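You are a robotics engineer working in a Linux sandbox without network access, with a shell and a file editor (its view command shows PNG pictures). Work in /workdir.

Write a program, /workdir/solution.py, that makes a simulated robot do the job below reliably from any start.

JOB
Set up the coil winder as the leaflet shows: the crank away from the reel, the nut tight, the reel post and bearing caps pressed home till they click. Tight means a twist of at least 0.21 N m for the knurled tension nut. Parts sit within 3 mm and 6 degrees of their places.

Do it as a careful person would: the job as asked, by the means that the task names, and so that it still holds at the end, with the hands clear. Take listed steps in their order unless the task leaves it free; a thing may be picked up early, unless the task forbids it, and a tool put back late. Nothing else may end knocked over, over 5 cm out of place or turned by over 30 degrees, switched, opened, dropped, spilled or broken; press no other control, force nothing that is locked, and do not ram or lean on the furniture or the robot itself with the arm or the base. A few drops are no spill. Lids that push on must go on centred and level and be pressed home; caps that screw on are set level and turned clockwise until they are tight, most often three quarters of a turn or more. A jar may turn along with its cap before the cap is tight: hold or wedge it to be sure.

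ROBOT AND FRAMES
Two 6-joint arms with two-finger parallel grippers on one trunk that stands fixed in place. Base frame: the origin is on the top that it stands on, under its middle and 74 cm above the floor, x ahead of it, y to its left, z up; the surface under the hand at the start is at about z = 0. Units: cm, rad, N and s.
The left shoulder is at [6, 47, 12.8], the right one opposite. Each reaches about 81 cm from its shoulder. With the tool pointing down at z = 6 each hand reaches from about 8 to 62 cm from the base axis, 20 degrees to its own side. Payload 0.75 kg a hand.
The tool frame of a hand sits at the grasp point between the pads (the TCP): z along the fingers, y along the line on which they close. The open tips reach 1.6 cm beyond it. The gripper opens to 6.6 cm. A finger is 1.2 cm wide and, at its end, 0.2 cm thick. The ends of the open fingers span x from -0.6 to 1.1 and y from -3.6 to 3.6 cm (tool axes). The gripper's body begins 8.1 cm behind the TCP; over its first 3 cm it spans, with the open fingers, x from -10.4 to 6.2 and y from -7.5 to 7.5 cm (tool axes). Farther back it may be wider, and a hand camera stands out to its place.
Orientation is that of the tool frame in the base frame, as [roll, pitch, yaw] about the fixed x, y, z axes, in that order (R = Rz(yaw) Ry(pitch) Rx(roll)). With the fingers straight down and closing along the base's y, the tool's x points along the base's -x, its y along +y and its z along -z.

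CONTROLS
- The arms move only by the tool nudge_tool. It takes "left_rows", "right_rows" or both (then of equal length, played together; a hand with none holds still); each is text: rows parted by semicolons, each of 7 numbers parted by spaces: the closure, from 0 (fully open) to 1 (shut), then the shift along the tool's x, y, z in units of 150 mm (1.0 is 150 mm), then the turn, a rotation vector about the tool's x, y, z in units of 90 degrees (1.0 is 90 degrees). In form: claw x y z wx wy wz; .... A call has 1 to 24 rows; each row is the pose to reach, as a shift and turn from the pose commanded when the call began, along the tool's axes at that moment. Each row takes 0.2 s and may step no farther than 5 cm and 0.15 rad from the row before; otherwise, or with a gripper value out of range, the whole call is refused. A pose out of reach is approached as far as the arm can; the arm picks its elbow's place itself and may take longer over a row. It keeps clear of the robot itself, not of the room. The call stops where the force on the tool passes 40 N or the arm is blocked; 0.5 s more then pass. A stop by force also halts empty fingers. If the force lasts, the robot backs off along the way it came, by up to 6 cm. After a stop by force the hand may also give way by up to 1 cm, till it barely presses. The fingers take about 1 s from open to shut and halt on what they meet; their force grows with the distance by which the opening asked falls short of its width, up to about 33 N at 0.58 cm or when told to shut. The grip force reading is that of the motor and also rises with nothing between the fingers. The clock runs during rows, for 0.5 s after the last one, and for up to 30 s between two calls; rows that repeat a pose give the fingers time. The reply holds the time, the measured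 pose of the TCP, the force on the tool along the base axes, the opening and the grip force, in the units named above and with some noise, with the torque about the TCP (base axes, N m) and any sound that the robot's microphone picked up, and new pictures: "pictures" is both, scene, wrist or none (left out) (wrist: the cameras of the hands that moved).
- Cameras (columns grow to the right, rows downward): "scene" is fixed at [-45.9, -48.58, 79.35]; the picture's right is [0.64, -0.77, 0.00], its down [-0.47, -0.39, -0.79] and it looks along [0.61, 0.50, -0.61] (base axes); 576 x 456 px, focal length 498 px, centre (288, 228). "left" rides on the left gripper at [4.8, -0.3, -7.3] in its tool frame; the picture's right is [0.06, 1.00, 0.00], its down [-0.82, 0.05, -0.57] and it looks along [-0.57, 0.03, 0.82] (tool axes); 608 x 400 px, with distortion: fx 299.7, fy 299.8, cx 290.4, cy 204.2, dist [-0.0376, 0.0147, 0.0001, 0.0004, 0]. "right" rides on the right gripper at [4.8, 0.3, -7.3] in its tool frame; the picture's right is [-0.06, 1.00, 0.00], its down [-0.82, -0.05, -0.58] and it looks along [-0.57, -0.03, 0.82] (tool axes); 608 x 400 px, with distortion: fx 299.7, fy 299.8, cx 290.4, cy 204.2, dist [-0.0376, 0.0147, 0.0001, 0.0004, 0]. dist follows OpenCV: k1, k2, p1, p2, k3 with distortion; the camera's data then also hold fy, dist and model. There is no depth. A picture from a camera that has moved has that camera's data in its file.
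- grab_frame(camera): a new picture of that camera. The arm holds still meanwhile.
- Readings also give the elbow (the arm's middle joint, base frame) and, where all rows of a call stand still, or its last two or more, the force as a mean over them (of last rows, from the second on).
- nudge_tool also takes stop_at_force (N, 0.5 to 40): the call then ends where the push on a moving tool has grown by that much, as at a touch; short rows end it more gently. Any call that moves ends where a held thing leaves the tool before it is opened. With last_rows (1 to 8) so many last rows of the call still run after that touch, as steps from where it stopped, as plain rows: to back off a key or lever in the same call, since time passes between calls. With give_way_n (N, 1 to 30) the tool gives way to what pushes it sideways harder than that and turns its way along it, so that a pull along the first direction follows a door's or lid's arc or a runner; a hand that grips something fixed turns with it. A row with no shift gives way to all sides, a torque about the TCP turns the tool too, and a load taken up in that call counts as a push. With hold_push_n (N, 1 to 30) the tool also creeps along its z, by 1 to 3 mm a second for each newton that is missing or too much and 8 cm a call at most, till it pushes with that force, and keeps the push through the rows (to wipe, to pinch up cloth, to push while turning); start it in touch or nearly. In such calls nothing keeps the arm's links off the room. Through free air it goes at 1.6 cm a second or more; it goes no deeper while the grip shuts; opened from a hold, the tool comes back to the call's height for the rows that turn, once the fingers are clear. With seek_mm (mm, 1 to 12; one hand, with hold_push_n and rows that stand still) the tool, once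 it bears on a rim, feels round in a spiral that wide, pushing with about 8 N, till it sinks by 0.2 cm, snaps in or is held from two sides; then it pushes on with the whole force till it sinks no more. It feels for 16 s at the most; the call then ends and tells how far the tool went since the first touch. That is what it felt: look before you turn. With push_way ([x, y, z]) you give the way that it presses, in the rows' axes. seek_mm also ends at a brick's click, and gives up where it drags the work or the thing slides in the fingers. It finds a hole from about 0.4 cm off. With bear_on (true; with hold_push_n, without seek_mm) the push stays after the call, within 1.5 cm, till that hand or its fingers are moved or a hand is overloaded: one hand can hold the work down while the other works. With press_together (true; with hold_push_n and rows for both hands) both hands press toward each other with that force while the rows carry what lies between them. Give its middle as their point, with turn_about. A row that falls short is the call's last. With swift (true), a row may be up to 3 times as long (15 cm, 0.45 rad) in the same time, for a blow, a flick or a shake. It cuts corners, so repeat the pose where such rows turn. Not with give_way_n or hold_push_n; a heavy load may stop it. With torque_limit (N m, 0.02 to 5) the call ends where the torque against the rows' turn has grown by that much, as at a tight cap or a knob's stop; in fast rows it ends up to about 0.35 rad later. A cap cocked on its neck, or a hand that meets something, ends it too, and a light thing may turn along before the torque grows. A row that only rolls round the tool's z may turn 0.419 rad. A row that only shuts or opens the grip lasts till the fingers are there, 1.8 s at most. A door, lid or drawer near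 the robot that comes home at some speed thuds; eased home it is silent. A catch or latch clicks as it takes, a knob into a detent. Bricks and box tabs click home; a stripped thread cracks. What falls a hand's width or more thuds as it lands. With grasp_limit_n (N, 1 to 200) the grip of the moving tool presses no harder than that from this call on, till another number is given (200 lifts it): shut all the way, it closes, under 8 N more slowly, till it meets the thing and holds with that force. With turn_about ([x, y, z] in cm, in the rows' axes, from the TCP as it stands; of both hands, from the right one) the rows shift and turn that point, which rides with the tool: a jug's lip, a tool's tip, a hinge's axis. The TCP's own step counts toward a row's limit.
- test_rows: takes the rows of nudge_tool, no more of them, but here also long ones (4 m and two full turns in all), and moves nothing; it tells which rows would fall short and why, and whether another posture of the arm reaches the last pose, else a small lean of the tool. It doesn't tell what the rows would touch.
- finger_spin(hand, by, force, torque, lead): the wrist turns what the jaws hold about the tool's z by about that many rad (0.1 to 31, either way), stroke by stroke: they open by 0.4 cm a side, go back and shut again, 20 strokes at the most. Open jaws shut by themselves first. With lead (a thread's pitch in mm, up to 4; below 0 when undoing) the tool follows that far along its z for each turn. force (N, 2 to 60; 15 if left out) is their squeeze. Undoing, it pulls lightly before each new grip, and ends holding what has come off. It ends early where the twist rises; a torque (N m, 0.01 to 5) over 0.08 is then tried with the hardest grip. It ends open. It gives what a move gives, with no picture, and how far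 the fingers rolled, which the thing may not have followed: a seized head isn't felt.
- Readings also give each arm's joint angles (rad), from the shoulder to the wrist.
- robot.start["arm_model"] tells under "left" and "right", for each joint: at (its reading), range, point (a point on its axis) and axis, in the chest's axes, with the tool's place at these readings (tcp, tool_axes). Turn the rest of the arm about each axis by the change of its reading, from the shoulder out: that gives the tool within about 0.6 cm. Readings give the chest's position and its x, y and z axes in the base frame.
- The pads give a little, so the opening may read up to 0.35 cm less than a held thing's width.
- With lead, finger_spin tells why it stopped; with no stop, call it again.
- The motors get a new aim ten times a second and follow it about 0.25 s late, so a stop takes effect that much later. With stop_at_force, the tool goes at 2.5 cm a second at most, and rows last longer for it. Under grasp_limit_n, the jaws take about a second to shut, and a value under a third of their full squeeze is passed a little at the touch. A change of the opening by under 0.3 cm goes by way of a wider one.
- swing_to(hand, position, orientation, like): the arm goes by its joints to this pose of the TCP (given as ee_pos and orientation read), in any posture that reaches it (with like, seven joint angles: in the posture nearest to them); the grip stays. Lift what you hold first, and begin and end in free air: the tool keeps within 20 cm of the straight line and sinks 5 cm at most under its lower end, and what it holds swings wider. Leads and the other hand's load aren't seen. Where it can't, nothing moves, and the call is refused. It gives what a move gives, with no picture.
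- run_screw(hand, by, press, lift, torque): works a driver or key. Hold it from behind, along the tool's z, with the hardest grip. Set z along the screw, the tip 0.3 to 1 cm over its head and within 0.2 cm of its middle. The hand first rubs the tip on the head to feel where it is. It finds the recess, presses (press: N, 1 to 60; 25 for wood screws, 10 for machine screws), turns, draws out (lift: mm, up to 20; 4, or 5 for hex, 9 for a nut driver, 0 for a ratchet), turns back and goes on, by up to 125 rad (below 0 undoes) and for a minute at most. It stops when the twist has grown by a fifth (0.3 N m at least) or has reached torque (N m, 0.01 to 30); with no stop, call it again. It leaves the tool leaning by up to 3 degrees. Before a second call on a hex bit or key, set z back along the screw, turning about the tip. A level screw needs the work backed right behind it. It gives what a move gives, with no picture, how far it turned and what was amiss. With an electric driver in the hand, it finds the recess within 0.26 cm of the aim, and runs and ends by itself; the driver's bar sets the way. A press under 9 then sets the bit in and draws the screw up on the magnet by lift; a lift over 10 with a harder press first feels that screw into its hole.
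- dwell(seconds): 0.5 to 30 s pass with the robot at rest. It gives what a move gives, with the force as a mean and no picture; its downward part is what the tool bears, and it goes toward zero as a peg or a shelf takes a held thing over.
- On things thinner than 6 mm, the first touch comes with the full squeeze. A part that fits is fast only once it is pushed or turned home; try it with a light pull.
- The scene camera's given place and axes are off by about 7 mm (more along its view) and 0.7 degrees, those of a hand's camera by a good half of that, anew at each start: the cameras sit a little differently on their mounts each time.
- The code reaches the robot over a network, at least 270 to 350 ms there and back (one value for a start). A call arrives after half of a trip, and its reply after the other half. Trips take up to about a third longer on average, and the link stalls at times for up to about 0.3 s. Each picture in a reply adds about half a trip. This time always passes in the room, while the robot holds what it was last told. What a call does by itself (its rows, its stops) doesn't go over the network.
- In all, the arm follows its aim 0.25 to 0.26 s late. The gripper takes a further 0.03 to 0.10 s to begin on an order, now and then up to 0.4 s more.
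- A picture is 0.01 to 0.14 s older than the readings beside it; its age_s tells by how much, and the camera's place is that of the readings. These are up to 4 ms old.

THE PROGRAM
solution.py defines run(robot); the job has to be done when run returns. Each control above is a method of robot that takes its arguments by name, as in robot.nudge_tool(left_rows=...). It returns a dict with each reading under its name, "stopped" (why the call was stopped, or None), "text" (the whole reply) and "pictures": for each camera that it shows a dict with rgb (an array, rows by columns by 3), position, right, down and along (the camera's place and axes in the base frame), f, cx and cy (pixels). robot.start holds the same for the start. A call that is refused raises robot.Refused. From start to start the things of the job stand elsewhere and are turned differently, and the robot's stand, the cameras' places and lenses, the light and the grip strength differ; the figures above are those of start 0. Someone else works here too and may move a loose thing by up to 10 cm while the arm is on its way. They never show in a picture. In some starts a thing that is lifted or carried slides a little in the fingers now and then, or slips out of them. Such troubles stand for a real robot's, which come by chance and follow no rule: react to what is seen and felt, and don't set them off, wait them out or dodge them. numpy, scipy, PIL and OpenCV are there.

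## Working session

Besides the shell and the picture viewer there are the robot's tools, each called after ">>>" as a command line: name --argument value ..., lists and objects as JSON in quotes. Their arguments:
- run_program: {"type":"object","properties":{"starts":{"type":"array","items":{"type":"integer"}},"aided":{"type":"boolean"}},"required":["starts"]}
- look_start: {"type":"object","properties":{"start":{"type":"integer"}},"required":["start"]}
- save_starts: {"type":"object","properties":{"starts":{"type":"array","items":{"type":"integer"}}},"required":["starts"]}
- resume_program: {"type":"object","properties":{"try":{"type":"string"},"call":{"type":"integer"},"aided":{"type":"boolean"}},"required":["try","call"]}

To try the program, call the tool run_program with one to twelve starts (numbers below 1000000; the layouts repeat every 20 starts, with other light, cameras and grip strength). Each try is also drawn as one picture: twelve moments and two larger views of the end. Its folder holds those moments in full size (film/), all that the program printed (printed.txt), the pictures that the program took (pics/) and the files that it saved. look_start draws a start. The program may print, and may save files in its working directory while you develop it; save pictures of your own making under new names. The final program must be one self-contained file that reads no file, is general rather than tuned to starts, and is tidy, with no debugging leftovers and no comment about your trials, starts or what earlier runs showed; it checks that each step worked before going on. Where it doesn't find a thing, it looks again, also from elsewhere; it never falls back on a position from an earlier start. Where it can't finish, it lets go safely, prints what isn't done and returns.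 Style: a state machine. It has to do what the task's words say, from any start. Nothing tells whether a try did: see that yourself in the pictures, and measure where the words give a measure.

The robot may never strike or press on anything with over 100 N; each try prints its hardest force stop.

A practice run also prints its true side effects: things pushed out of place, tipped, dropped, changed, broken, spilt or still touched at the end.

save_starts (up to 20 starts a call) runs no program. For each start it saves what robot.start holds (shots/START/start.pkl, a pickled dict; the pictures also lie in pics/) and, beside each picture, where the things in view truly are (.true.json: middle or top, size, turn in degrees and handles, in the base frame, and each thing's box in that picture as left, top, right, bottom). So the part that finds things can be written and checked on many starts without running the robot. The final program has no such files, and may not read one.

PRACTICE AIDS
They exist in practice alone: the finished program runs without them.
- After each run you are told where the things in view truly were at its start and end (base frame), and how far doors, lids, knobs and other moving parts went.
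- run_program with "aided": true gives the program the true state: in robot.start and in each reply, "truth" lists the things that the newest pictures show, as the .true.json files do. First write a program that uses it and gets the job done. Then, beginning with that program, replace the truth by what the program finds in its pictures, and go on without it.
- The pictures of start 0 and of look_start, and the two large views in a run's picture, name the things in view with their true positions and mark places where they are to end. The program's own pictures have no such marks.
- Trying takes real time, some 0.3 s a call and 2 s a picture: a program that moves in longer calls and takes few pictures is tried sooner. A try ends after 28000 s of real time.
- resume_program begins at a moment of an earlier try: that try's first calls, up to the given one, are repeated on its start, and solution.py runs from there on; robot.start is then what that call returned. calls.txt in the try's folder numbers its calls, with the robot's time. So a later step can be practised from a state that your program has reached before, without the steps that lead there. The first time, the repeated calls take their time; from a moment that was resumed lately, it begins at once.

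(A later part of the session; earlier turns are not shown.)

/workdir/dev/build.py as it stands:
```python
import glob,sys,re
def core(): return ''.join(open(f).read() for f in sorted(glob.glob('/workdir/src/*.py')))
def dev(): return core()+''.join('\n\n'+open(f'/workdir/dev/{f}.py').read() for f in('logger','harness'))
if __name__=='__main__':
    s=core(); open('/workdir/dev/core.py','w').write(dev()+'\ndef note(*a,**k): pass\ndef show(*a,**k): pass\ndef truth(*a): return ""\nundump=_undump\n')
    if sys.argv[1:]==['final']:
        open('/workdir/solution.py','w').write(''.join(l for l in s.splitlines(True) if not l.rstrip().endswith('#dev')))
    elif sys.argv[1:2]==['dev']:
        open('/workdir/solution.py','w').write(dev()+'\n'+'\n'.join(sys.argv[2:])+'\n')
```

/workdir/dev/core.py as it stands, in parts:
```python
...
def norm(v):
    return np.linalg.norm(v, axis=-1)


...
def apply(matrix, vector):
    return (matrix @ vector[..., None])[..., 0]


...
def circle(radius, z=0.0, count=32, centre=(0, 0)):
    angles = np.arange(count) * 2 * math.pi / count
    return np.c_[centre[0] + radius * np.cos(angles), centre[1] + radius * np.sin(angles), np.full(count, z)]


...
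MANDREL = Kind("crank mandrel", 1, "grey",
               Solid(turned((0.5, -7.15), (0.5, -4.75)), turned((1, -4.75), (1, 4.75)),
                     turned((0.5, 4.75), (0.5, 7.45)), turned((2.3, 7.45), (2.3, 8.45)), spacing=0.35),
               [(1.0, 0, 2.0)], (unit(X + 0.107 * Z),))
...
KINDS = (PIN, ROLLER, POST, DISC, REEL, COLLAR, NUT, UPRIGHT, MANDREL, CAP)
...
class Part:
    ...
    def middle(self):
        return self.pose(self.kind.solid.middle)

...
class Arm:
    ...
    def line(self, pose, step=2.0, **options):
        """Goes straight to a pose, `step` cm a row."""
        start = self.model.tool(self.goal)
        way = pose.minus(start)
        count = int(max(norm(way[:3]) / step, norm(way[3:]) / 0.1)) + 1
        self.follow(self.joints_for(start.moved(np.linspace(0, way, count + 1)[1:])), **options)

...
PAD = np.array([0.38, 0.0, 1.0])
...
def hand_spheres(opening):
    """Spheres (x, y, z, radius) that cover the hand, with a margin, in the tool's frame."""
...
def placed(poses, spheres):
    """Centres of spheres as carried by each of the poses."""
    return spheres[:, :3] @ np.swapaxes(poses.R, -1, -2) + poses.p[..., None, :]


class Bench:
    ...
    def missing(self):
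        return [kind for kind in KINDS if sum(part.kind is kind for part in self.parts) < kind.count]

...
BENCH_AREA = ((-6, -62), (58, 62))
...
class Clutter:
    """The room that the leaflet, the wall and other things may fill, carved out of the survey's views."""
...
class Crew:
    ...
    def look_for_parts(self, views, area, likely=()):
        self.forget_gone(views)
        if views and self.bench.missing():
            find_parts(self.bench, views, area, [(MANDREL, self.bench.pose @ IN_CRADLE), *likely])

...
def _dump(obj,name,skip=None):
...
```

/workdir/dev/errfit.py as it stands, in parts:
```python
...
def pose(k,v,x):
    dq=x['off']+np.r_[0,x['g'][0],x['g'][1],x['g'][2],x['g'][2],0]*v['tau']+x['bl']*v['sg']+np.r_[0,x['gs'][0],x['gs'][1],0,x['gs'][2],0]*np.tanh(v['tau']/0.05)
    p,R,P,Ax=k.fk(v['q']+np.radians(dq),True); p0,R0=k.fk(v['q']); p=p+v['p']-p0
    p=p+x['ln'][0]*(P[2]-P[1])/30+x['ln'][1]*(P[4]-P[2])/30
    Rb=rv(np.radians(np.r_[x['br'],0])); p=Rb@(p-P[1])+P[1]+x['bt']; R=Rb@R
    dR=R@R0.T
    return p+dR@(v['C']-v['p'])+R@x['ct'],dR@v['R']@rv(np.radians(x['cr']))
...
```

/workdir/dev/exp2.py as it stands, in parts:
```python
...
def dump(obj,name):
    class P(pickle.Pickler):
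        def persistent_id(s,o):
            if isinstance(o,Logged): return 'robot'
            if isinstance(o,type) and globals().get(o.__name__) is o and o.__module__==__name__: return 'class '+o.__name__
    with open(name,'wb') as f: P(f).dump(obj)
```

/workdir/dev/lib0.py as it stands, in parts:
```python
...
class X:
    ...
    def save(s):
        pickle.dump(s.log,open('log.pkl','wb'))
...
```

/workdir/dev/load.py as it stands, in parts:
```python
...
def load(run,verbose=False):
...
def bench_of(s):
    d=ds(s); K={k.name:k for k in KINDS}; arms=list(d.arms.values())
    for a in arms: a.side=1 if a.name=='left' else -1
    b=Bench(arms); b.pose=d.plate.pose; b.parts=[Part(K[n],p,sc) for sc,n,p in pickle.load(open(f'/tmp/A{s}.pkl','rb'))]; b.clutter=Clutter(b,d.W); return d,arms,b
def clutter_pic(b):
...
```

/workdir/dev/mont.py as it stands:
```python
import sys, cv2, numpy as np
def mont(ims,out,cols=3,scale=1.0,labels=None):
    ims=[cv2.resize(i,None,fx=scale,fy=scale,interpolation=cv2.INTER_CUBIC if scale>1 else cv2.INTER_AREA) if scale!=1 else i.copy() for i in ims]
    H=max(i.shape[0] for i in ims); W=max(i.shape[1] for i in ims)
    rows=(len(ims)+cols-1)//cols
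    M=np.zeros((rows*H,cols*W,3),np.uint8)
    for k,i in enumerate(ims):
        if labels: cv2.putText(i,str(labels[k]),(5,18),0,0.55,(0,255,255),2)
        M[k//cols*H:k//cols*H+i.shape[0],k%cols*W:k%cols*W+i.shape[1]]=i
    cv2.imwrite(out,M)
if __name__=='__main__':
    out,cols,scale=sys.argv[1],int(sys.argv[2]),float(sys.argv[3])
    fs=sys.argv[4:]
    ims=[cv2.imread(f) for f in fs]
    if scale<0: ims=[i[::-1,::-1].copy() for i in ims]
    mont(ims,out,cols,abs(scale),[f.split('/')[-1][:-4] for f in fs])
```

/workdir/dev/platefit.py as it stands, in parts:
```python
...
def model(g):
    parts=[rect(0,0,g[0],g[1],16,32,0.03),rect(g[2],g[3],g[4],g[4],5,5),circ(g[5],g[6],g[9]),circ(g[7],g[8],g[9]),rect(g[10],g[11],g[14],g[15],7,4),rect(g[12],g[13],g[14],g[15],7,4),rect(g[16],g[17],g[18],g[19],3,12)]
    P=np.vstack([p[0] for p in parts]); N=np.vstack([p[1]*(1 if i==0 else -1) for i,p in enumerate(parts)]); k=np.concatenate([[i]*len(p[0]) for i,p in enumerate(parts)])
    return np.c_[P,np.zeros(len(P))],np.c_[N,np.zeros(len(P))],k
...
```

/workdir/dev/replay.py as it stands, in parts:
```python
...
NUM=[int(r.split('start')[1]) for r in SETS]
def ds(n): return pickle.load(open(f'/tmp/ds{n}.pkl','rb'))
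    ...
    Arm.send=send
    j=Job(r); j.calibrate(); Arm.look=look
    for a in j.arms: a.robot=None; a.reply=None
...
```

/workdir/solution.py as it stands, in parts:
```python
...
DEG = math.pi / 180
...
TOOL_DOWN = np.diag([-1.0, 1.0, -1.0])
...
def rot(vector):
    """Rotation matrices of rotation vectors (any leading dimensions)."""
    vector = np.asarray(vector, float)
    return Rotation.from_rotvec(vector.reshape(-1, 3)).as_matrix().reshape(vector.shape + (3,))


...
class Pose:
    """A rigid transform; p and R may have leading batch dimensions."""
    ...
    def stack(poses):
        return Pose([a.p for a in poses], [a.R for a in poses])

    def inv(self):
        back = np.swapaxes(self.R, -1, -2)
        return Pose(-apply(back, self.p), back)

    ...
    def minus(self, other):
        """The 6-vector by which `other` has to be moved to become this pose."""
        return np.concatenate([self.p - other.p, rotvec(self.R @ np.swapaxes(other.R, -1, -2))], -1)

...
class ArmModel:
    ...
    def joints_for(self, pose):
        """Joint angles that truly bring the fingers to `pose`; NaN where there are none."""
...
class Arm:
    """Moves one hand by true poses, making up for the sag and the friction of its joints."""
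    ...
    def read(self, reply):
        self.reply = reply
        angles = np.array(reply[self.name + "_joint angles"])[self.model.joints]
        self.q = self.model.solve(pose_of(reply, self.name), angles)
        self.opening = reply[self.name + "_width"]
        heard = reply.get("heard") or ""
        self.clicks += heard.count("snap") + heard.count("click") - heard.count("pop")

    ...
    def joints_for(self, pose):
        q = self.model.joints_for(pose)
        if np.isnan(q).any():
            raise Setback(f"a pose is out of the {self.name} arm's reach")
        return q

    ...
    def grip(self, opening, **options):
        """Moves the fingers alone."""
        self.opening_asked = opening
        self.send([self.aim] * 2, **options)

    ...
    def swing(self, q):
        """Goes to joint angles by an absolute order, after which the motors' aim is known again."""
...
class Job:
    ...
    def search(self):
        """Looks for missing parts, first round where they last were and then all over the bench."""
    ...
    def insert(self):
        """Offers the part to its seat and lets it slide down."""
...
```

```bash
cd /workdir && cat > dev/exp5.py <<'E'
def run(robot):
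    import pickle,re
    rng=np.random.default_rng(int(abs(robot.start['right_ee_pos'][1])*1000))
    arm=Arm(robot,'left'); s=arm.side
    other=Arm(robot,'right' if s==1 else 'left'); other.swing(other.joints_for(other.parking))
    arm.swing(arm.joints_for(Pose([26,26*s,14],rot(-0.8*Z)@TOOL_DOWN)))
    out=[]
    for op in (0,0.67):
      arm.grip(6.6*(1-op)); n=len(out)+600
      while len(out)<n:
        az=rng.uniform(-110,30)*DEG*s; z=rng.uniform(1,12); 
        if rng.random()<0.5: yaw=rng.uniform(-2.8,2.8); lean=rng.uniform(-40,40)*DEG
        else: yaw=rng.normal()*0.3; lean=rng.uniform(-75,0)*DEG; z=rng.uniform(1,8)
        R=rot((az+yaw)*Z)@rot(lean*Y)@TOOL_DOWN
        def ask(rs):
            P=[Pose(arm.model.shoulder*[1,1,0]+rot(az*Z)@[r,0,z],R) for r in rs]
            steps=(arm.aim.inv()@Pose.stack(P)).minus(Pose())/np.repeat([15,math.pi/2],3)
            try: return robot.test_rows(**{arm.name+'_rows':";".join(" ".join(f"{v:.6f}" for v in (op,*s_)) for s_ in steps)})['text']
            except robot.Refused as e: return 'REF '+str(e)
        t=ask([30,8]); m=re.search(r": row 2 \(row 2: the arm would meet the robot's body; short by ([\d.]+) cm",t)
        if not m: out.append((az,z,yaw,lean,op,None,t)); continue
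        r0=8+float(m[1]); t=ask([30]+list(r0+0.2-0.1*np.arange(18)))
        out.append((az,z,yaw,lean,op,r0,t))
        if len(out)<3: print(t[:200])
    pickle.dump((out,{k:v for k,v in robot.start.items()}),open('sweep.pkl','wb'))
E
python3 - <<'E'
import sys; sys.path.insert(0,'/workdir/dev')
import build
open('/workdir/solution.py','w').write(build.core()+'\n'+open('/workdir/dev/exp5.py').read())
E
sed -i 's/j=Job(r); j.calibrate()/Crew.park=lambda *a,**k:None; j=Job(r); j.calibrate()/' dev/replay.py; (./py dev/replay.py 0 & ./py dev/replay.py 1; wait) | tr '\n' ';'
```

```text
019_start0 40 [22.157 -6.838  2.4  ];019_start1 40 [26.572 -2.1    2.4  ];019_start2 40 [27.002  7.999  2.4  ];019_start3 40 [27.192 -1.751  2.4  ];019_start5 40 [26.901 -1.726  2.4  ];019_start7 40 [26.693 -1.874  2.4  ];019_start13 40 [27.797  2.613  2.4  ];019_start10 40 [26.807 -2.345  2.4  ];019_start19 40 [22.619 -2.381  2.4  ];019_start17 40 [27.025 -1.617  2.4  ];021_start44 40 [26.874 -2.037  2.4  ];021_start46 40 [26.661 -2.057  2.4  ];021_start48 40 [27.114 -2.241  2.4  ];021_start49 40 [27.263  8.01   2.4  ];021_start51 40 [26.833 -1.891  2.4  ];021_start52 40 [27.182  7.933  2.4  ];021_start54 40 [26.709 -2.104  2.4  ];021_start55 40 [27.367 -1.913  2.4  ];021_start56 40 [26.655 -1.85   2.4  ];021_start58 40 [26.644 -2.079  2.4  ];021_start53 40 [27.688  2.607  2.4  ];021_start42 40 [27.031  7.982  2.4  ];
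```

>>> run_program --starts '[9]' --aided true

```text
start 9: the program ran to its end; ended at 690 s after 2208 calls; force stops 0; side effects: none; picture: runs/022_start9/film.png
truly, at the start (base frame, cm): winder upright middle [30.9, 53.7, 3.9], turned -52.0 degrees; winder upright middle [19.0, 51.7, 3.9], turned -73.0 degrees; crank mandrel middle [33.1, -19.1, 3.0], turned -90.0 degrees; cork brake disc middle [6.5, 12.2, 0.4], turned -8.0 degrees; copper wire reel middle [8.2, 21.1, 2.0], turned -95.0 degrees; blue collar middle [20.2, 40.3, 0.6], turned -119.0 degrees; guide pin middle [38.0, 7.3, 2.3], turned 48.0 degrees; guide roller middle [12.6, -26.1, 1.0], turned 112.0 degrees; guide roller middle [26.3, -23.9, 1.0], turned 59.0 degrees; bearing cap middle [13.0, -1.0, 0.9], turned -172.0 degrees; bearing cap middle [42.1, -26.9, 0.9], turned -146.0 degrees; reel post middle [17.8, 31.6, 4.7], turned 44.0 degrees; knurled tension nut middle [40.3, 18.4, 0.7], turned -49.0 degrees; copper elbow middle [52.5, -50.0, 1.3], turned -50.0 degrees; adjustable spanner middle [54.5, -34.0, 0.8], turned -98.0 degrees; oil can middle [65.5, -42.0, 9.3], turned 70.0 degrees
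truly, at the end (base frame, cm): winder upright middle [30.9, 53.7, 3.9], turned -52.0 degrees; winder upright middle [19.0, 51.7, 3.9], turned -73.0 degrees; crank mandrel middle [33.1, -19.1, 3.0], turned -90.0 degrees; cork brake disc middle [6.5, 12.2, 0.4], turned -8.0 degrees; copper wire reel middle [8.2, 21.1, 2.0], turned -95.0 degrees; blue collar middle [20.2, 40.3, 0.6], turned -119.0 degrees; guide pin middle [38.0, 7.3, 2.3], turned 48.0 degrees; guide roller middle [12.6, -26.1, 1.0], turned 112.0 degrees; guide roller middle [26.3, -23.9, 1.0], turned 59.0 degrees; bearing cap middle [13.0, -1.0, 0.9], turned -172.0 degrees; bearing cap middle [42.1, -26.9, 0.9], turned -146.0 degrees; reel post middle [17.8, 31.6, 4.7], turned 44.0 degrees; knurled tension nut middle [40.3, 18.4, 0.7], turned -49.0 degrees; copper elbow middle [52.5, -50.0, 1.3], turned -50.0 degrees; adjustable spanner middle [54.5, -34.0, 0.8], turned -98.0 degrees; leaflet middle [55.2, 7.4, 13.3], turned -89.0 degrees
left hand would fall short: row 7, 8, 9, 10, 11, 12, 13, 14, 15, 16, 17, 18, 19 (row 7: the arm would meet the robot's body; short by 0.4 cm and 0.0 rad; no clear posture reaches the last pose from he
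left hand would fall short: row 6, 7, 8, 9, 10, 11, 12, 13, 14, 15, 16, 17, 18, 19 (row 6: the arm would meet the robot's body; short by 0.3 cm and 0.0 rad; no clear posture reaches the last pose from
```

```bash
cd /workdir && cat > /tmp/c.py <<'E'
from lg import *
out,st=pickle.load(open('runs/022_start9/sweep.pkl','rb')); D=[]
for az,z,yaw,lean,op,r0,t in out:
    if r0 is None:
        if 'every' in t: D.append((1,az,z,yaw,lean,op,8,0))
        continue
    m=re.search(r"\(row (\d+): the arm would meet",t)
    if m and int(m[1])>2: D.append((1,az,z,yaw,lean,op,r0+0.2-0.1*(int(m[1])-2)+0.05,1))
    else: print(t[:100])
D=np.array(D); np.save('dev/sweep2.npy',D); print(len(D),D[:,7].sum())
D=D[D[:,7]==1]
R=rot(D[:,3:4]*Z)@rot(D[:,4:5]*Y)@TOOL_DOWN; P=Pose(np.c_[D[:,6],0*D[:,6],D[:,2]],R); pad=P.p+R@PAD; r=norm(pad[:,:2])
for i in np.argsort(r)[:30]: print(f"az{D[i,1]/DEG:.0f} z{D[i,2]:.1f} yaw{D[i,3]:.2f} lean{D[i,4]/DEG:.0f} op{D[i,5]} r{D[i,6]:.2f} pad {r[i]:.2f} {pad[i,2]:.1f} out {-R[i,0,2]:.2f}")
E
./py /tmp/c.py | sort | uniq -c | tail -40
```

```text
      1 1018 996.0
      1 az-14 z10.9 yaw-0.70 lean-2 op0.67 r8.15 pad 7.88 9.9 out -0.02
      1 az-14 z11.8 yaw-1.93 lean16 op0.67 r7.95 pad 8.19 11.0 out -0.09
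      1 az-16 z11.1 yaw-2.65 lean15 op0.67 r8.65 pad 9.20 10.2 out -0.22
      1 az-24 z10.9 yaw0.91 lean21 op0.67 r8.75 pad 8.33 10.1 out 0.22
      1 az-3 z10.4 yaw0.96 lean9 op0.67 r8.45 pad 8.16 9.5 out 0.09
      1 az-3 z11.5 yaw-0.29 lean-22 op0.0 r9.45 pad 9.47 10.4 out -0.36
      1 az-30 z10.5 yaw-0.60 lean22 op0.67 r8.25 pad 7.66 9.8 out 0.31
      1 az-30 z10.7 yaw2.64 lean-4 op0.0 r8.25 pad 8.52 9.6 out 0.06
      1 az-33 z11.3 yaw-1.67 lean23 op0.67 r8.65 pad 8.75 10.5 out -0.04
      1 az-35 z11.6 yaw1.42 lean36 op0.67 r7.85 pad 7.77 11.0 out 0.09
      1 az-37 z11.8 yaw0.95 lean13 op0.0 r9.65 pad 9.31 10.9 out 0.13
      1 az-40 z10.8 yaw-1.43 lean16 op0.67 r8.05 pad 7.99 9.9 out 0.04
      1 az-46 z10.6 yaw1.26 lean9 op0.67 r8.55 pad 8.40 9.7 out 0.05
      1 az-52 z10.6 yaw-1.19 lean10 op0.67 r8.25 pad 8.07 9.7 out 0.06
      1 az-56 z12.0 yaw1.50 lean-4 op0.0 r9.65 pad 9.63 11.0 out -0.01
      1 az-57 z11.4 yaw2.06 lean-10 op0.0 r9.45 pad 9.55 10.3 out 0.08
      1 az-59 z11.2 yaw-0.91 lean-16 op0.67 r8.95 pad 8.89 10.2 out -0.17
      1 az-6 z10.8 yaw-1.65 lean26 op0.67 r9.05 pad 9.14 10.0 out -0.03
      1 az-62 z11.5 yaw-1.66 lean-8 op0.67 r7.95 pad 7.97 10.4 out 0.01
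      1 az-80 z10.9 yaw0.38 lean23 op0.0 r8.35 pad 7.67 10.1 out 0.37
      1 az-86 z10.6 yaw-2.26 lean-7 op0.0 r9.15 pad 9.32 9.5 out 0.08
      1 az-89 z11.8 yaw0.79 lean32 op0.0 r9.65 pad 9.07 11.1 out 0.37
      1 az-90 z10.9 yaw-0.67 lean-3 op0.67 r8.15 pad 7.90 9.9 out -0.05
      1 az-96 z11.4 yaw-0.72 lean26 op0.0 r9.25 pad 8.68 10.7 out 0.33
      1 az-97 z11.5 yaw-0.85 lean-6 op0.0 r9.65 pad 9.47 10.5 out -0.07
      1 az-98 z10.5 yaw-0.49 lean11 op0.67 r10.05 pad 9.56 9.6 out 0.17
      1 az20 z11.0 yaw-1.71 lean24 op0.67 r8.95 pad 9.09 10.3 out -0.06
      1 az28 z10.6 yaw1.15 lean2 op0.67 r8.25 pad 8.09 9.6 out 0.01
      1 az8 z11.0 yaw1.90 lean-14 op0.67 r7.95 pad 7.99 10.0 out 0.08
      1 az9 z10.9 yaw-2.73 lean9 op0.0 r8.45 pad 8.93 10.0 out -0.14
      6 every row is in reach
      1 left hand would fall short: row 2, 3, 15, 16, 17, 18, 19 (row 2: the arm would meet the robot's body
      1 left hand would fall short: row 2, 8, 9, 10, 11, 12, 13, 14, 15, 16, 17, 18, 19 (row 2: the arm woul
```

```bash
cd /workdir && cat > /tmp/c.py <<'E'
from lg import *
D=np.load('dev/sweep2.npy'); D=D[(D[:,7]==1)]
R=rot(D[:,3:4]*Z)@rot(D[:,4:5]*Y)@TOOL_DOWN; P=Pose(np.c_[D[:,6],0*D[:,6],D[:,2]],R); pad=P.p+R@PAD; r=norm(pad[:,:2])
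for i in [i for i in np.argsort(r) if pad[i,2]<6][:16]: print(f"az{D[i,1]/DEG:.0f} z{D[i,2]:.1f} yaw{D[i,3]:.2f} lean{D[i,4]/DEG:.0f} op{D[i,5]} r{D[i,6]:.2f} pad {r[i]:.2f} {pad[i,2]:.1f} out {-R[i,0,2]:.2f}")
ims=[]
for pt in ([0,3.6,1.6],[0,3.6,0],[0,7,-9.5],[4.8,0,-7.3],[-10,0,-10]):
    im=np.full((400,400,3),255,np.uint8)
    for k in range(0,25,5): cv2.line(im,(0,399-k*16),(400,399-k*16),(220,220,220)); cv2.line(im,(k*16,0),(k*16,400),(220,220,220))
    c=np.stack([P.p+R@(np.array(pt)*[1,s,1]) for s in(1,-1)],1); rr=norm(c[...,:2]); k=rr.argmin(1); c=c[np.arange(len(c)),k]
    for p,d in zip(c,D): cv2.circle(im,(int(norm(p[:2])*16),int(399-p[2]*16)),1,(255,0,0) if d[5] else (0,0,255),-1)
    cv2.putText(im,str(pt),(5,15),0,0.5,(0,0,0)); ims.append(im)
cv2.imwrite('v/m.png',np.hstack(ims))
E
./py /tmp/c.py
```

```text
az6 z1.0 yaw-0.06 lean28 op0.67 r11.45 pad 10.65 0.3 out 0.46
az-107 z2.3 yaw0.13 lean18 op0.0 r11.45 pad 10.79 1.5 out 0.31
az-77 z1.9 yaw0.23 lean33 op0.0 r11.85 pad 11.01 1.3 out 0.53
az-3 z3.2 yaw0.04 lean25 op0.0 r11.85 pad 11.09 2.5 out 0.42
az-59 z1.4 yaw-0.67 lean33 op0.67 r12.05 pad 11.38 0.8 out 0.43
az-78 z5.8 yaw-0.39 lean38 op0.67 r12.25 pad 11.41 5.3 out 0.57
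az-63 z4.3 yaw-0.25 lean30 op0.67 r12.25 pad 11.45 3.6 out 0.49
az-101 z3.6 yaw0.04 lean10 op0.0 r12.15 pad 11.60 2.7 out 0.18
az22 z5.5 yaw-0.18 lean7 op0.0 r12.15 pad 11.66 4.5 out 0.12
az-97 z6.8 yaw0.05 lean-1 op0.0 r12.05 pad 11.69 5.8 out -0.02
az-68 z4.6 yaw-0.62 lean36 op0.67 r12.45 pad 11.73 4.0 out 0.48
az19 z3.8 yaw-0.31 lean28 op0.0 r12.55 pad 11.78 3.1 out 0.45
az-3 z1.2 yaw0.45 lean28 op0.67 r12.55 pad 11.83 0.5 out 0.42
az-85 z5.1 yaw-2.36 lean-37 op0.67 r12.05 pad 11.84 4.1 out 0.43
az-108 z4.4 yaw0.19 lean14 op0.67 r12.55 pad 11.94 3.5 out 0.25
az-23 z6.4 yaw0.17 lean-4 op0.0 r12.25 pad 11.95 5.3 out -0.07
```

View /workdir/v/m.png

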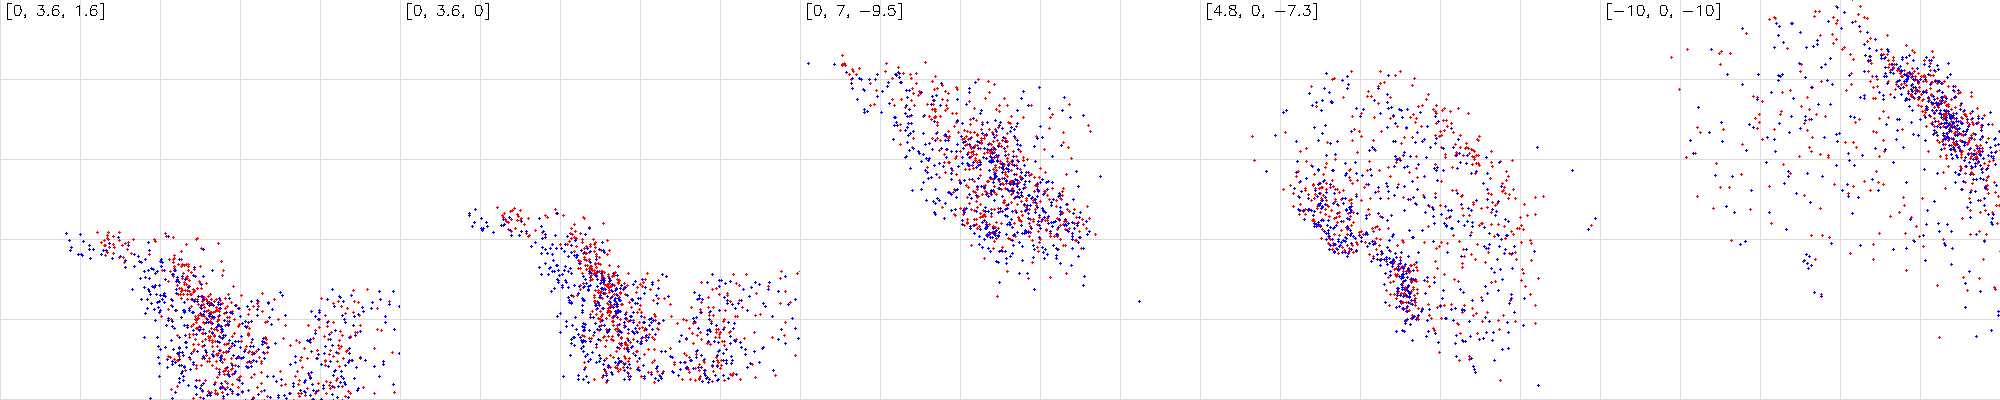

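```bash
cd /workdir && cat > dev/selffit.py <<'E'
from lg import *
from scipy.optimize import least_squares
D=np.load('dev/sweep2.npy'); hit=D[:,7]==1
A=rot(D[:,1:2]*Z); P=Pose(apply(A,np.c_[D[:,6],0*D[:,6],D[:,2]]),A@rot(D[:,3:4]*Z)@rot(D[:,4:5]*Y)@TOOL_DOWN); half=3.3*(1-D[:,5])
mode=sys.argv[1]
def body(c,x):
    if mode=='cyl':
        q=np.stack([norm(c[...,:2])-x[0],c[...,2]-x[1]],-1); return norm(np.maximum(q,0))+np.minimum(q.max(-1),0)-x[2]
    if mode=='box':
        q=np.stack([c[...,0]-x[0],abs(c[...,1])-x[3],c[...,2]-x[1]],-1); return norm(np.maximum(q,0))+np.minimum(q.max(-1),0)-x[2]
    return np.minimum(norm(c-x[1]*Z)-x[0]-x[2],norm(c-x[4]*Z)-x[3])
def gaps(x):
    h=x[5:].reshape(-1,4); f=(np.arange(len(h))<3)*1.; f=np.r_[f,-f]; h=np.vstack([h,h*[1,-1,1,1]]); c=placed(P,h)+P.R[:,None,:,1]*(half[:,None]*f)[...,None]
    return body(c,x)-h[:,3]
def res(x):
    g=gaps(x).min(1); return np.r_[np.where(hit,g,np.minimum(g,0)),0.1*(x-x0)]
rng=np.random.default_rng(0)
x0=np.r_[5,3,5,5,10,np.ravel([[0.4,0.2,0.5,1],[0,0.6,-2.5,2],[-.3,1,-6,3],[0,4,-9.5,4],[0,2,-16,4],[5,0.5,-8,2.5],[-8,0.5,-12,3]])]
for k in range(5):
    r=least_squares(res,x0+.6*rng.normal(size=len(x0))*(k>0),loss='soft_l1',f_scale=.3,max_nfev=70); e=res(r.x)[:len(D)]; print(mode,round(r.cost),r.x[:5].round(1),r.x[5:].reshape(-1,4).round(1).tolist(),np.percentile(e[hit],[0,1,10,90,99,100]).round(1),e[~hit].min().round(1),np.bincount(gaps(r.x).argmin(1)%7))
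E
./py dev/selffit.py cyl & ./py dev/selffit.py box;  ./py dev/selffit.py sph; wait
```

```text
box 79 [ 3.3  4.6  5.9  2.8 10. ] [[0.8, 1.3, -1.3, 2.8], [-0.4, 0.4, -2.9, 4.1], [2.6, 2.0, -4.8, 2.3], [0.6, 7.6, -9.1, 3.0], [2.7, 1.9, -16.5, 2.7], [8.5, 1.8, -8.9, -0.5], [-5.3, 1.2, -14.8, 7.7]] [-1.8 -1.3 -0.6  0.8  1.7  2.7] -1.0 [329 163 173  72  60 201  20]
box 82 [ 3.2  4.6  5.1  2.7 10. ] [[0.2, 0.9, -2.1, 4.6], [-0.0, 0.6, -2.5, 2.0], [0.0, 0.6, -6.0, 6.0], [0.8, 7.4, -8.9, 3.8], [2.8, 2.0, -16.5, 3.5], [8.6, 1.8, -9.0, 0.3], [-11.4, 5.5, -10.9, 0.5]] [-1.8 -1.3 -0.6  0.8  1.6  2.8] -0.8 [469   0 213  67  60 197  12]
box 78 [ 3.2  4.6  5.1  2.7 10. ] [[0.9, 1.3, -1.3, 3.6], [-1.0, 1.0, -2.5, 4.2], [2.3, 1.8, -5.0, 3.5], [0.2, 7.9, -9.4, 4.0], [2.7, 2.0, -16.5, 3.6], [8.5, 1.8, -9.0, 0.4], [-11.4, 5.5, -10.8, 0.4]] [-1.8 -1.3 -0.6  0.8  1.7  2.7] -1.0 [343 152 175  72  60 204  12]
box 85 [ 3.1  4.5  5.3  2.6 10. ] [[0.5, 1.0, -2.1, 4.4], [-1.5, 1.2, -3.1, 4.0], [-0.3, 1.0, -6.0, 3.0], [1.0, 7.0, -8.5, 3.9], [2.7, 2.0, -16.5, 3.6], [7.6, 1.6, -8.7, 1.2], [-11.5, -5.6, -10.8, 0.4]] [-2.1 -1.4 -0.7  0.8  1.8  2.9] -0.8 [504  96   0  89  60 257  12]
box 82 [ 3.3  4.7  5.1  2.8 10. ] [[0.2, 0.9, -2.0, 4.4], [-0.0, 0.6, -5.3, 5.7], [-0.3, 1.0, -6.0, 3.0], [0.7, 7.5, -9.0, 3.7], [2.9, 2.0, -16.5, 3.3], [8.1, -1.7, -8.9, 0.6], [-11.4, 5.4, -10.9, 0.4]] [-1.8 -1.3 -0.6  0.8  1.6  2.8] -0.8 [436 225   0  69  60 216  12]
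cyl 59 [ 9.5  8.1  1.3  5.  10. ] [[0.2, -0.3, 0.2, 1.4], [-0.0, 0.9, -3.2, 2.2], [0.0, 0.5, -6.1, 3.3], [0.4, 7.2, -9.0, 1.5], [-0.7, -0.0, -14.6, 4.7], [5.0, 0.2, -8.8, 1.2], [-9.0, 1.0, -11.5, 2.2]] [-1.9 -1.1 -0.6  0.6  1.   1.9] -0.2 [249 236 218  55  60 186  14]
cyl 59 [ 9.2  8.   1.2  5.  10. ] [[0.2, -0.2, -0.1, 1.9], [2.1, 2.3, -2.8, 0.5], [-0.3, 0.2, -5.4, 3.7], [0.6, 7.0, -8.7, 1.9], [-0.7, -0.0, -14.8, 5.1], [5.0, -0.2, -8.8, 1.6], [-9.3, 1.6, -11.2, 1.9]] [-1.9 -1.1 -0.6  0.6  1.1  2. ] -0.3 [293 109 262  69  60 213  12]
cyl 58 [ 9.5  8.1  1.1  5.  10. ] [[0.2, -0.3, 0.3, 1.6], [-0.1, 0.8, -3.5, 2.6], [1.6, 1.6, -5.4, 1.8], [0.1, 6.9, -9.1, 1.9], [-0.7, 0.0, -14.6, 4.9], [4.9, 0.1, -8.8, 1.5], [-9.1, 1.0, -11.5, 2.4]] [-1.8 -1.  -0.6  0.5  1.   1.9] -0.2 [253 266 173  63  58 192  13]
cyl 59 [ 8.9  7.7  1.5  5.  10. ] [[0.2, -0.1, -0.1, 1.9], [1.3, 1.6, -4.5, 2.0], [-0.9, 0.8, -4.5, 2.7], [0.3, 7.1, -9.0, 2.0], [-0.5, -0.0, -14.9, 5.0], [5.1, 0.3, -8.7, 1.5], [-9.4, -1.8, -11.0, 1.7]] [-1.9 -1.1 -0.6  0.5  1.   2. ] -0.3 [317 254  92  63  59 221  12]
cyl 74 [ 7.   6.7  3.   5.  10. ] [[2.1, -1.1, 1.4, 0.1], [0.0, 0.4, -2.3, 3.3], [-1.8, 2.2, -5.0, 1.7], [0.9, 7.1, -8.7, 2.3], [-0.0, 0.5, -15.5, 4.8], [6.0, -0.7, -8.6, 1.2], [-8.2, 0.1, -12.0, 4.5]] [-1.9 -1.3 -0.7  0.7  1.3  2.3] -0.4 [ 71 490  28  91  57 264  17]
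sph 99 [ 5.1  2.3  5.1  2.9 11.8] [[3.9, -1.1, 3.4, -1.9], [0.2, 0.9, -3.6, 4.2], [-1.5, -0.3, -6.8, 4.9], [0.6, 5.6, -8.7, 4.1], [0.8, 0.3, -15.6, 5.0], [10.6, 2.2, -8.8, -2.7], [-9.8, 3.5, -14.4, 2.9]] [-2.4 -1.6 -0.8  0.8  1.8  2.6] -1.7 [ 56 571  25  98  73 185  10]
sph 101 [ 5.2  2.1  5.2  3.4 10.8] [[0.5, 1.0, -2.2, 3.3], [-0.0, 0.6, -2.5, 2.0], [-0.2, 0.3, -5.4, 5.1], [1.1, 6.7, -8.7, 3.0], [1.3, 0.5, -15.6, 4.5], [10.9, 2.2, -8.7, -3.1], [-10.0, 4.6, -13.8, 1.8]] [-2.3 -1.6 -0.8  0.8  1.7  2.5] -1.1 [406   0 276  77  74 173  12]
sph 97 [ 5.3  2.   5.3  3.2 11. ] [[0.8, 1.1, -1.8, 2.9], [-1.4, 1.2, -2.8, 2.8], [2.2, 1.7, -5.9, 3.0], [0.3, 7.1, -9.5, 3.4], [0.8, 0.2, -15.3, 5.2], [11.3, -2.2, -8.7, -3.4], [-9.9, 4.7, -13.5, 1.7]] [-2.3 -1.6 -0.8  0.7  1.7  2.4] -1.1 [387 142 169  66  77 165  12]
sph 101 [4.9 2.3 4.9 3.8 9.4] [[4.0, -1.1, 3.7, -1.7], [0.1, 0.7, -3.5, 4.7], [-0.3, 1.0, -6.0, 3.0], [0.8, 4.0, -7.9, 5.3], [1.0, 1.4, -16.0, 4.7], [10.5, -1.5, -9.4, -2.1], [-9.7, -4.4, -13.3, 2.4]] [-2.1 -1.6 -0.8  0.8  1.8  2.6] -1.8 [ 56 542   0 186  61 160  13]
sph 101 [5.  2.5 5.  4.7 8.2] [[3.1, -0.3, 2.4, -0.8], [0.1, 0.8, -4.0, 4.6], [-0.3, 1.0, -6.0, 3.0], [1.1, 6.0, -8.5, 3.7], [0.7, 0.4, -15.6, 5.3], [10.8, -2.1, -9.0, -2.8], [-8.1, 3.0, -12.9, 3.9]] [-2.4 -1.6 -0.8  0.8  1.8  2.8] -1.5 [ 75 589   0  89  74 173  18]
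```

```bash
cd /workdir && cat > /tmp/c.py <<'E'
from lg import *
D=np.load('dev/sweep2.npy'); D=D[D[:,7]==1]
A=rot(D[:,1:2]*Z); P=Pose(apply(A,np.c_[D[:,6],0*D[:,6],D[:,2]]),A@rot(D[:,3:4]*Z)@rot(D[:,4:5]*Y)@TOOL_DOWN)
def cyl(c,r,top):
    q=np.stack([norm(c[...,:2])-r,c[...,2]-top],-1); return norm(np.maximum(q,0))+np.minimum(q.max(-1),0)
O=[]
for i,d in enumerate(D):
    H=hand_spheres(6.6*(1-d[5])); c=placed(P[i],H); g=cyl(c,10,8)-H[:,3]; k=g.argmin(); O.append((g[k],math.atan2(c[k,1],c[k,0])/DEG,c[k,2],*H[k,:3]))
O=np.array(O); print(np.percentile(O[:,0],[0,1,10,50,90,99,100])); ims=[]
for col,lo,hi in((1,-150,70),(2,-2,16),(5,-20,3),(3,-11,6)):
    im=np.full((400,480,3),255,np.uint8)
    for k in range(-2,4): cv2.line(im,(0,250-k*70),(480,250-k*70),(220,220,220) if k else (0,0,0))
    for o in O: cv2.circle(im,(int((o[col]-lo)/(hi-lo)*480+np.random.randn()),int(250-o[0]*70)),1,(255,0,0) if o[5]>-7 else (0,0,255),-1)
    ims.append(im)
cv2.imwrite('v/m.png',np.hstack(ims))
E
./py /tmp/c.py
```

```text
[-2.842 -1.006 -0.387  0.462  1.21   2.176  2.671]
```

View /workdir/v/m.png

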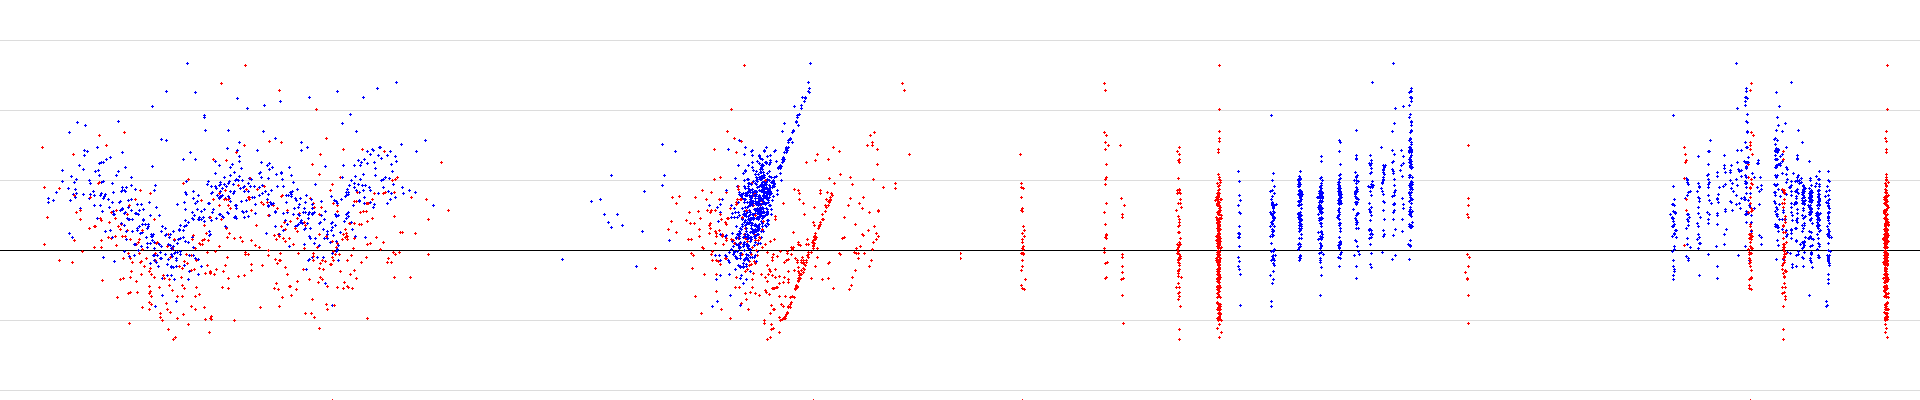

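```bash
cd /workdir
cat > dev/tfind.py <<'E'
from replay import *
a=sys.argv[1:]; 
for s in NUM[int(a[0][1:])::2] if a[0][0]=='h' else map(int,a):
    d=ds(s); c=d['crew']; b=c.bench; t0=time.time(); V=d['V']
    if os.environ.get('SURVEY'): V=V[:12]+V[20:32]
    c.look_for_parts(V,BENCH_AREA); o=''; t1=time.time(); b.clutter=Clutter(b,V)
    core._dump(c,f'/tmp/A{s}.pkl')
    for p in sorted(b.parts,key=lambda p:KINDS.index(p.kind)):
        t=min(d['T'],key=lambda t:norm(p.middle-t['centre'])); e=norm(p.middle-t['centre']); ok=t['name']==p.kind.name and e<2.2 and (p.kind is MANDREL or abs(p.pose.tilt/DEG-t['tilt'])<5)
        if not ok or p.likeness<0.72: o+=f" {p.kind.name[-4:]} {p.likeness:.2f}"+('' if ok else f" WRONG[{t['name'][-6:]} {e:.1f} t{p.pose.tilt/DEG:.0f} {p.middle.round()}]")
    print(s,round(t1-t0),round(time.time()-t1),o,[k.name for k in b.missing()],flush=True)
E
(./py dev/tfind.py h0 & ./py dev/tfind.py h1; wait)
```

```text
< truncated: earlier output is in /tmp/bash_jobs.1000/50ce884c9530/stdout >
] ['guide pin', 'copper wire reel', 'winder upright']
2 56 1  ller 0.55 WRONG[ elbow 7.8 t90 [ 52. -42.   2.]] post 0.57 WRONG[panner 1.3 t99 [ 54. -35.   1.]] llar 0.53 ight 0.66 drel 0.69  cap 0.57 WRONG[ elbow 7.8 t180 [ 54. -42.   1.]] ['guide pin', 'cork brake disc', 'copper wire reel', 'knurled tension nut']
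7 55 1  ller 0.64 post 0.56 WRONG[panner 3.8 t99 [ 53. -48.   1.]] disc 0.65  nut 0.62 ight 0.69 ight 0.57 WRONG[d pack 2.2 t90 [56. 58.  1.]]  cap 0.59 WRONG[panner 7.4 t180 [ 54. -51.   1.]]  cap 0.54 ['guide roller']
5 57 1  ller 0.53 post 0.57 WRONG[d pack 1.6 t99 [55. 55.  1.]] llar 0.62  nut 0.58 ight 0.57 WRONG[d pack 2.7 t90 [56. 58.  1.]] ight 0.54 WRONG[panner 5.4 t90 [ 54. -49.   1.]] drel 0.72  cap 0.68  cap 0.68 ['guide roller']
13 56 1   pin 0.65 ller 0.59 WRONG[ elbow 7.2 t90 [ 53. -48.   2.]] post 0.60 WRONG[d pack 3.8 t99 [57. 59.  1.]] reel 0.69  nut 0.63  cap 0.57 WRONG[roller 7.2 t90 [ 33. -32.   2.]] ['guide pin', 'winder upright']
10 61 1  ller 0.61 ller 0.56 WRONG[ elbow 8.0 t0 [ 52. -52.   1.]] post 0.66 llar 0.71  nut 0.66 ight 0.57 WRONG[d pack 2.6 t90 [57. 57.  1.]]  cap 0.53 WRONG[andrel 7.9 t90 [ 32. -37.   2.]] ['guide pin', 'cork brake disc', 'winder upright']
19 59 1  ller 0.64 WRONG[ elbow 7.9 t0 [ 47. -52.   1.]] ller 0.59 post 0.58 WRONG[d pack 2.6 t99 [51. 58.  1.]] disc 0.68 reel 0.71 llar 0.71 ight 0.55 WRONG[ clamp 10.6 t90 [58. 39.  1.]] ight 0.52 WRONG[d pack 1.8 t90 [51. 56.  2.]]  cap 0.59 WRONG[ clamp 3.3 t90 [51. 39.  1.]]  cap 0.55 WRONG[andrel 43.8 t90 [  4. -66.   2.]] ['guide pin', 'knurled tension nut']
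17 47 1   pin 0.71  pin 0.67 ller 0.59 WRONG[panner 7.1 t90 [ 53. -51.   2.]] post 0.56 WRONG[d pack 2.0 t99 [56. 55.  1.]] reel 0.64 ight 0.56 WRONG[d pack 1.1 t90 [54. 58.  2.]] ['guide roller', 'cork brake disc', 'knurled tension nut', 'winder upright']
46 54 1  ller 0.61 ller 0.56 WRONG[ elbow 7.9 t0 [ 51. -52.   1.]] post 0.54 reel 0.57  nut 0.52 ight 0.54 WRONG[d pack 3.0 t90 [57. 57.  1.]]  cap 0.66  cap 0.56 WRONG[andrel 7.6 t90 [ 32. -37.   2.]] ['guide pin']
44 45 1  ller 0.67 ller 0.58 disc 0.70 reel 0.68 llar 0.69  nut 0.61 ight 0.57 ight 0.53 WRONG[d pack 0.6 t90 [55. 57.  2.]] drel 0.69  cap 0.78 WRONG[roller 39.1 t90 [ -0. -64.   1.]]  cap 0.64 ['guide pin']
49 51 1   pin 0.64 ller 0.69 reel 0.60 ight 0.70 drel 0.72  cap 0.58 WRONG[panner 7.7 t180 [ 54. -42.   1.]] ['guide pin', 'cork brake disc', 'knurled tension nut']
48 44 1   pin 0.57 ller 0.68 ller 0.61 WRONG[ elbow 8.1 t0 [ 52. -52.   1.]] reel 0.58 llar 0.70  nut 0.63 ight 0.61 drel 0.71  cap 0.72  cap 0.59 WRONG[andrel 8.1 t90 [ 32. -37.   2.]] ['winder upright']
51 38 1  ller 0.58 WRONG[panner 7.9 t0 [ 52. -51.   1.]] disc 0.56 WRONG[d pack 4.9 t0 [56. 52.  0.]]  nut 0.64 ight 0.59 WRONG[d pack 2.6 t90 [57. 58.  1.]] ['guide roller', 'copper wire reel', 'winder upright']
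52 58 1   pin 0.66 post 0.70 reel 0.59 llar 0.71  nut 0.68 drel 0.64  cap 0.65  cap 0.59 ['guide pin', 'guide roller', 'cork brake disc', 'winder upright']
54 44 1  ller 0.63 llar 0.68  nut 0.60 ight 0.58 ight 0.52 WRONG[d pack 0.2 t90 [55. 57.  2.]]  cap 0.68  cap 0.57 WRONG[panner 7.6 t0 [ 53. -51.   1.]] ['guide pin', 'guide roller', 'cork brake disc']
55 61 1  ller 0.60 post 0.54 WRONG[d pack 3.8 t99 [58. 55.  1.]] disc 0.71 reel 0.56  nut 0.64 ight 0.66 ight 0.54 WRONG[d pack 3.3 t90 [57. 58.  1.]] drel 0.61  cap 0.60  cap 0.59 WRONG[ elbow 8.0 t180 [ 54. -52.   1.]] ['guide pin', 'guide roller', 'blue collar']
56 44 1  ller 0.68 post 0.70 disc 0.60 reel 0.68 ight 0.55  cap 0.62 WRONG[andrel 6.8 t180 [ 33. -36.   1.]] ['guide pin', 'knurled tension nut']
42 33 1  ller 0.69 ller 0.58 WRONG[panner 3.9 t0 [ 53. -38.   1.]] post 0.60 disc 0.60 WRONG[ clamp 12.5 t0 [57. 62.  0.]] llar 0.71 ight 0.69  cap 0.57 WRONG[ elbow 7.8 t180 [ 54. -42.   1.]] ['guide pin', 'copper wire reel', 'knurled tension nut']
58 56 1  post 0.70 disc 0.64  nut 0.55 ight 0.67 ight 0.56 WRONG[d pack 0.6 t90 [54. 57.  2.]]  cap 0.60 ['copper wire reel']
Still running in the background as job /tmp/bash_jobs.1000/50ce884c9530 (pid 6773).
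```

```bash
cd /workdir && kill -- -$(cat /tmp/bash_jobs.1000/50ce884c9530/pid) 2>/dev/null; sed -i "s/^def ds(n): .*/def ds(n):\n    d=pickle.load(open(f'\/tmp\/ds{n}.pkl','rb'))\n    for v in d['V']: v.update()\n    return d/" dev/replay.py; (./py dev/tfind.py h0 >/tmp/o0 & ./py dev/tfind.py h1 >/tmp/o1; wait); cat /tmp/o0 /tmp/o1
```

```text
0 37 2  []
2 40 1   pin 0.59 post 0.59 llar 0.63  nut 0.64 ight 0.67 []
5 33 1  ller 0.72  nut 0.71 []
10 40 1  ller 0.70 post 0.68 ight 0.64 []
17 19 1  post 0.65 []
44 10 1  []
48 34 1  []
51 32 1  ight 0.59 WRONG[d pack 2.6 t90 [57. 58.  1.]] []
54 18 1   pin 0.69 ller 0.64 llar 0.70  nut 0.68 []
56 36 1   nut 0.60 []
42 20 1   pin 0.61 post 0.62 llar 0.71  nut 0.71 []
1 12 1  []
3 33 1   nut 0.65  cap 0.72 []
7 33 1   nut 0.69 []
13 33 1   pin 0.66  pin 0.60  nut 0.71 ight 0.64 []
19 34 1  []
46 11 1   nut 0.66 []
49 32 1  ight 0.70 []
52 31 1  drel 0.72 []
55 47 1  post 0.72 disc 0.71  nut 0.68 drel 0.67 []
58 35 1  post 0.71 []
53 30 1   pin 0.67  nut 0.72 ight 0.54 WRONG[panner 6.8 t90 [ 54. -46.   1.]] []
```

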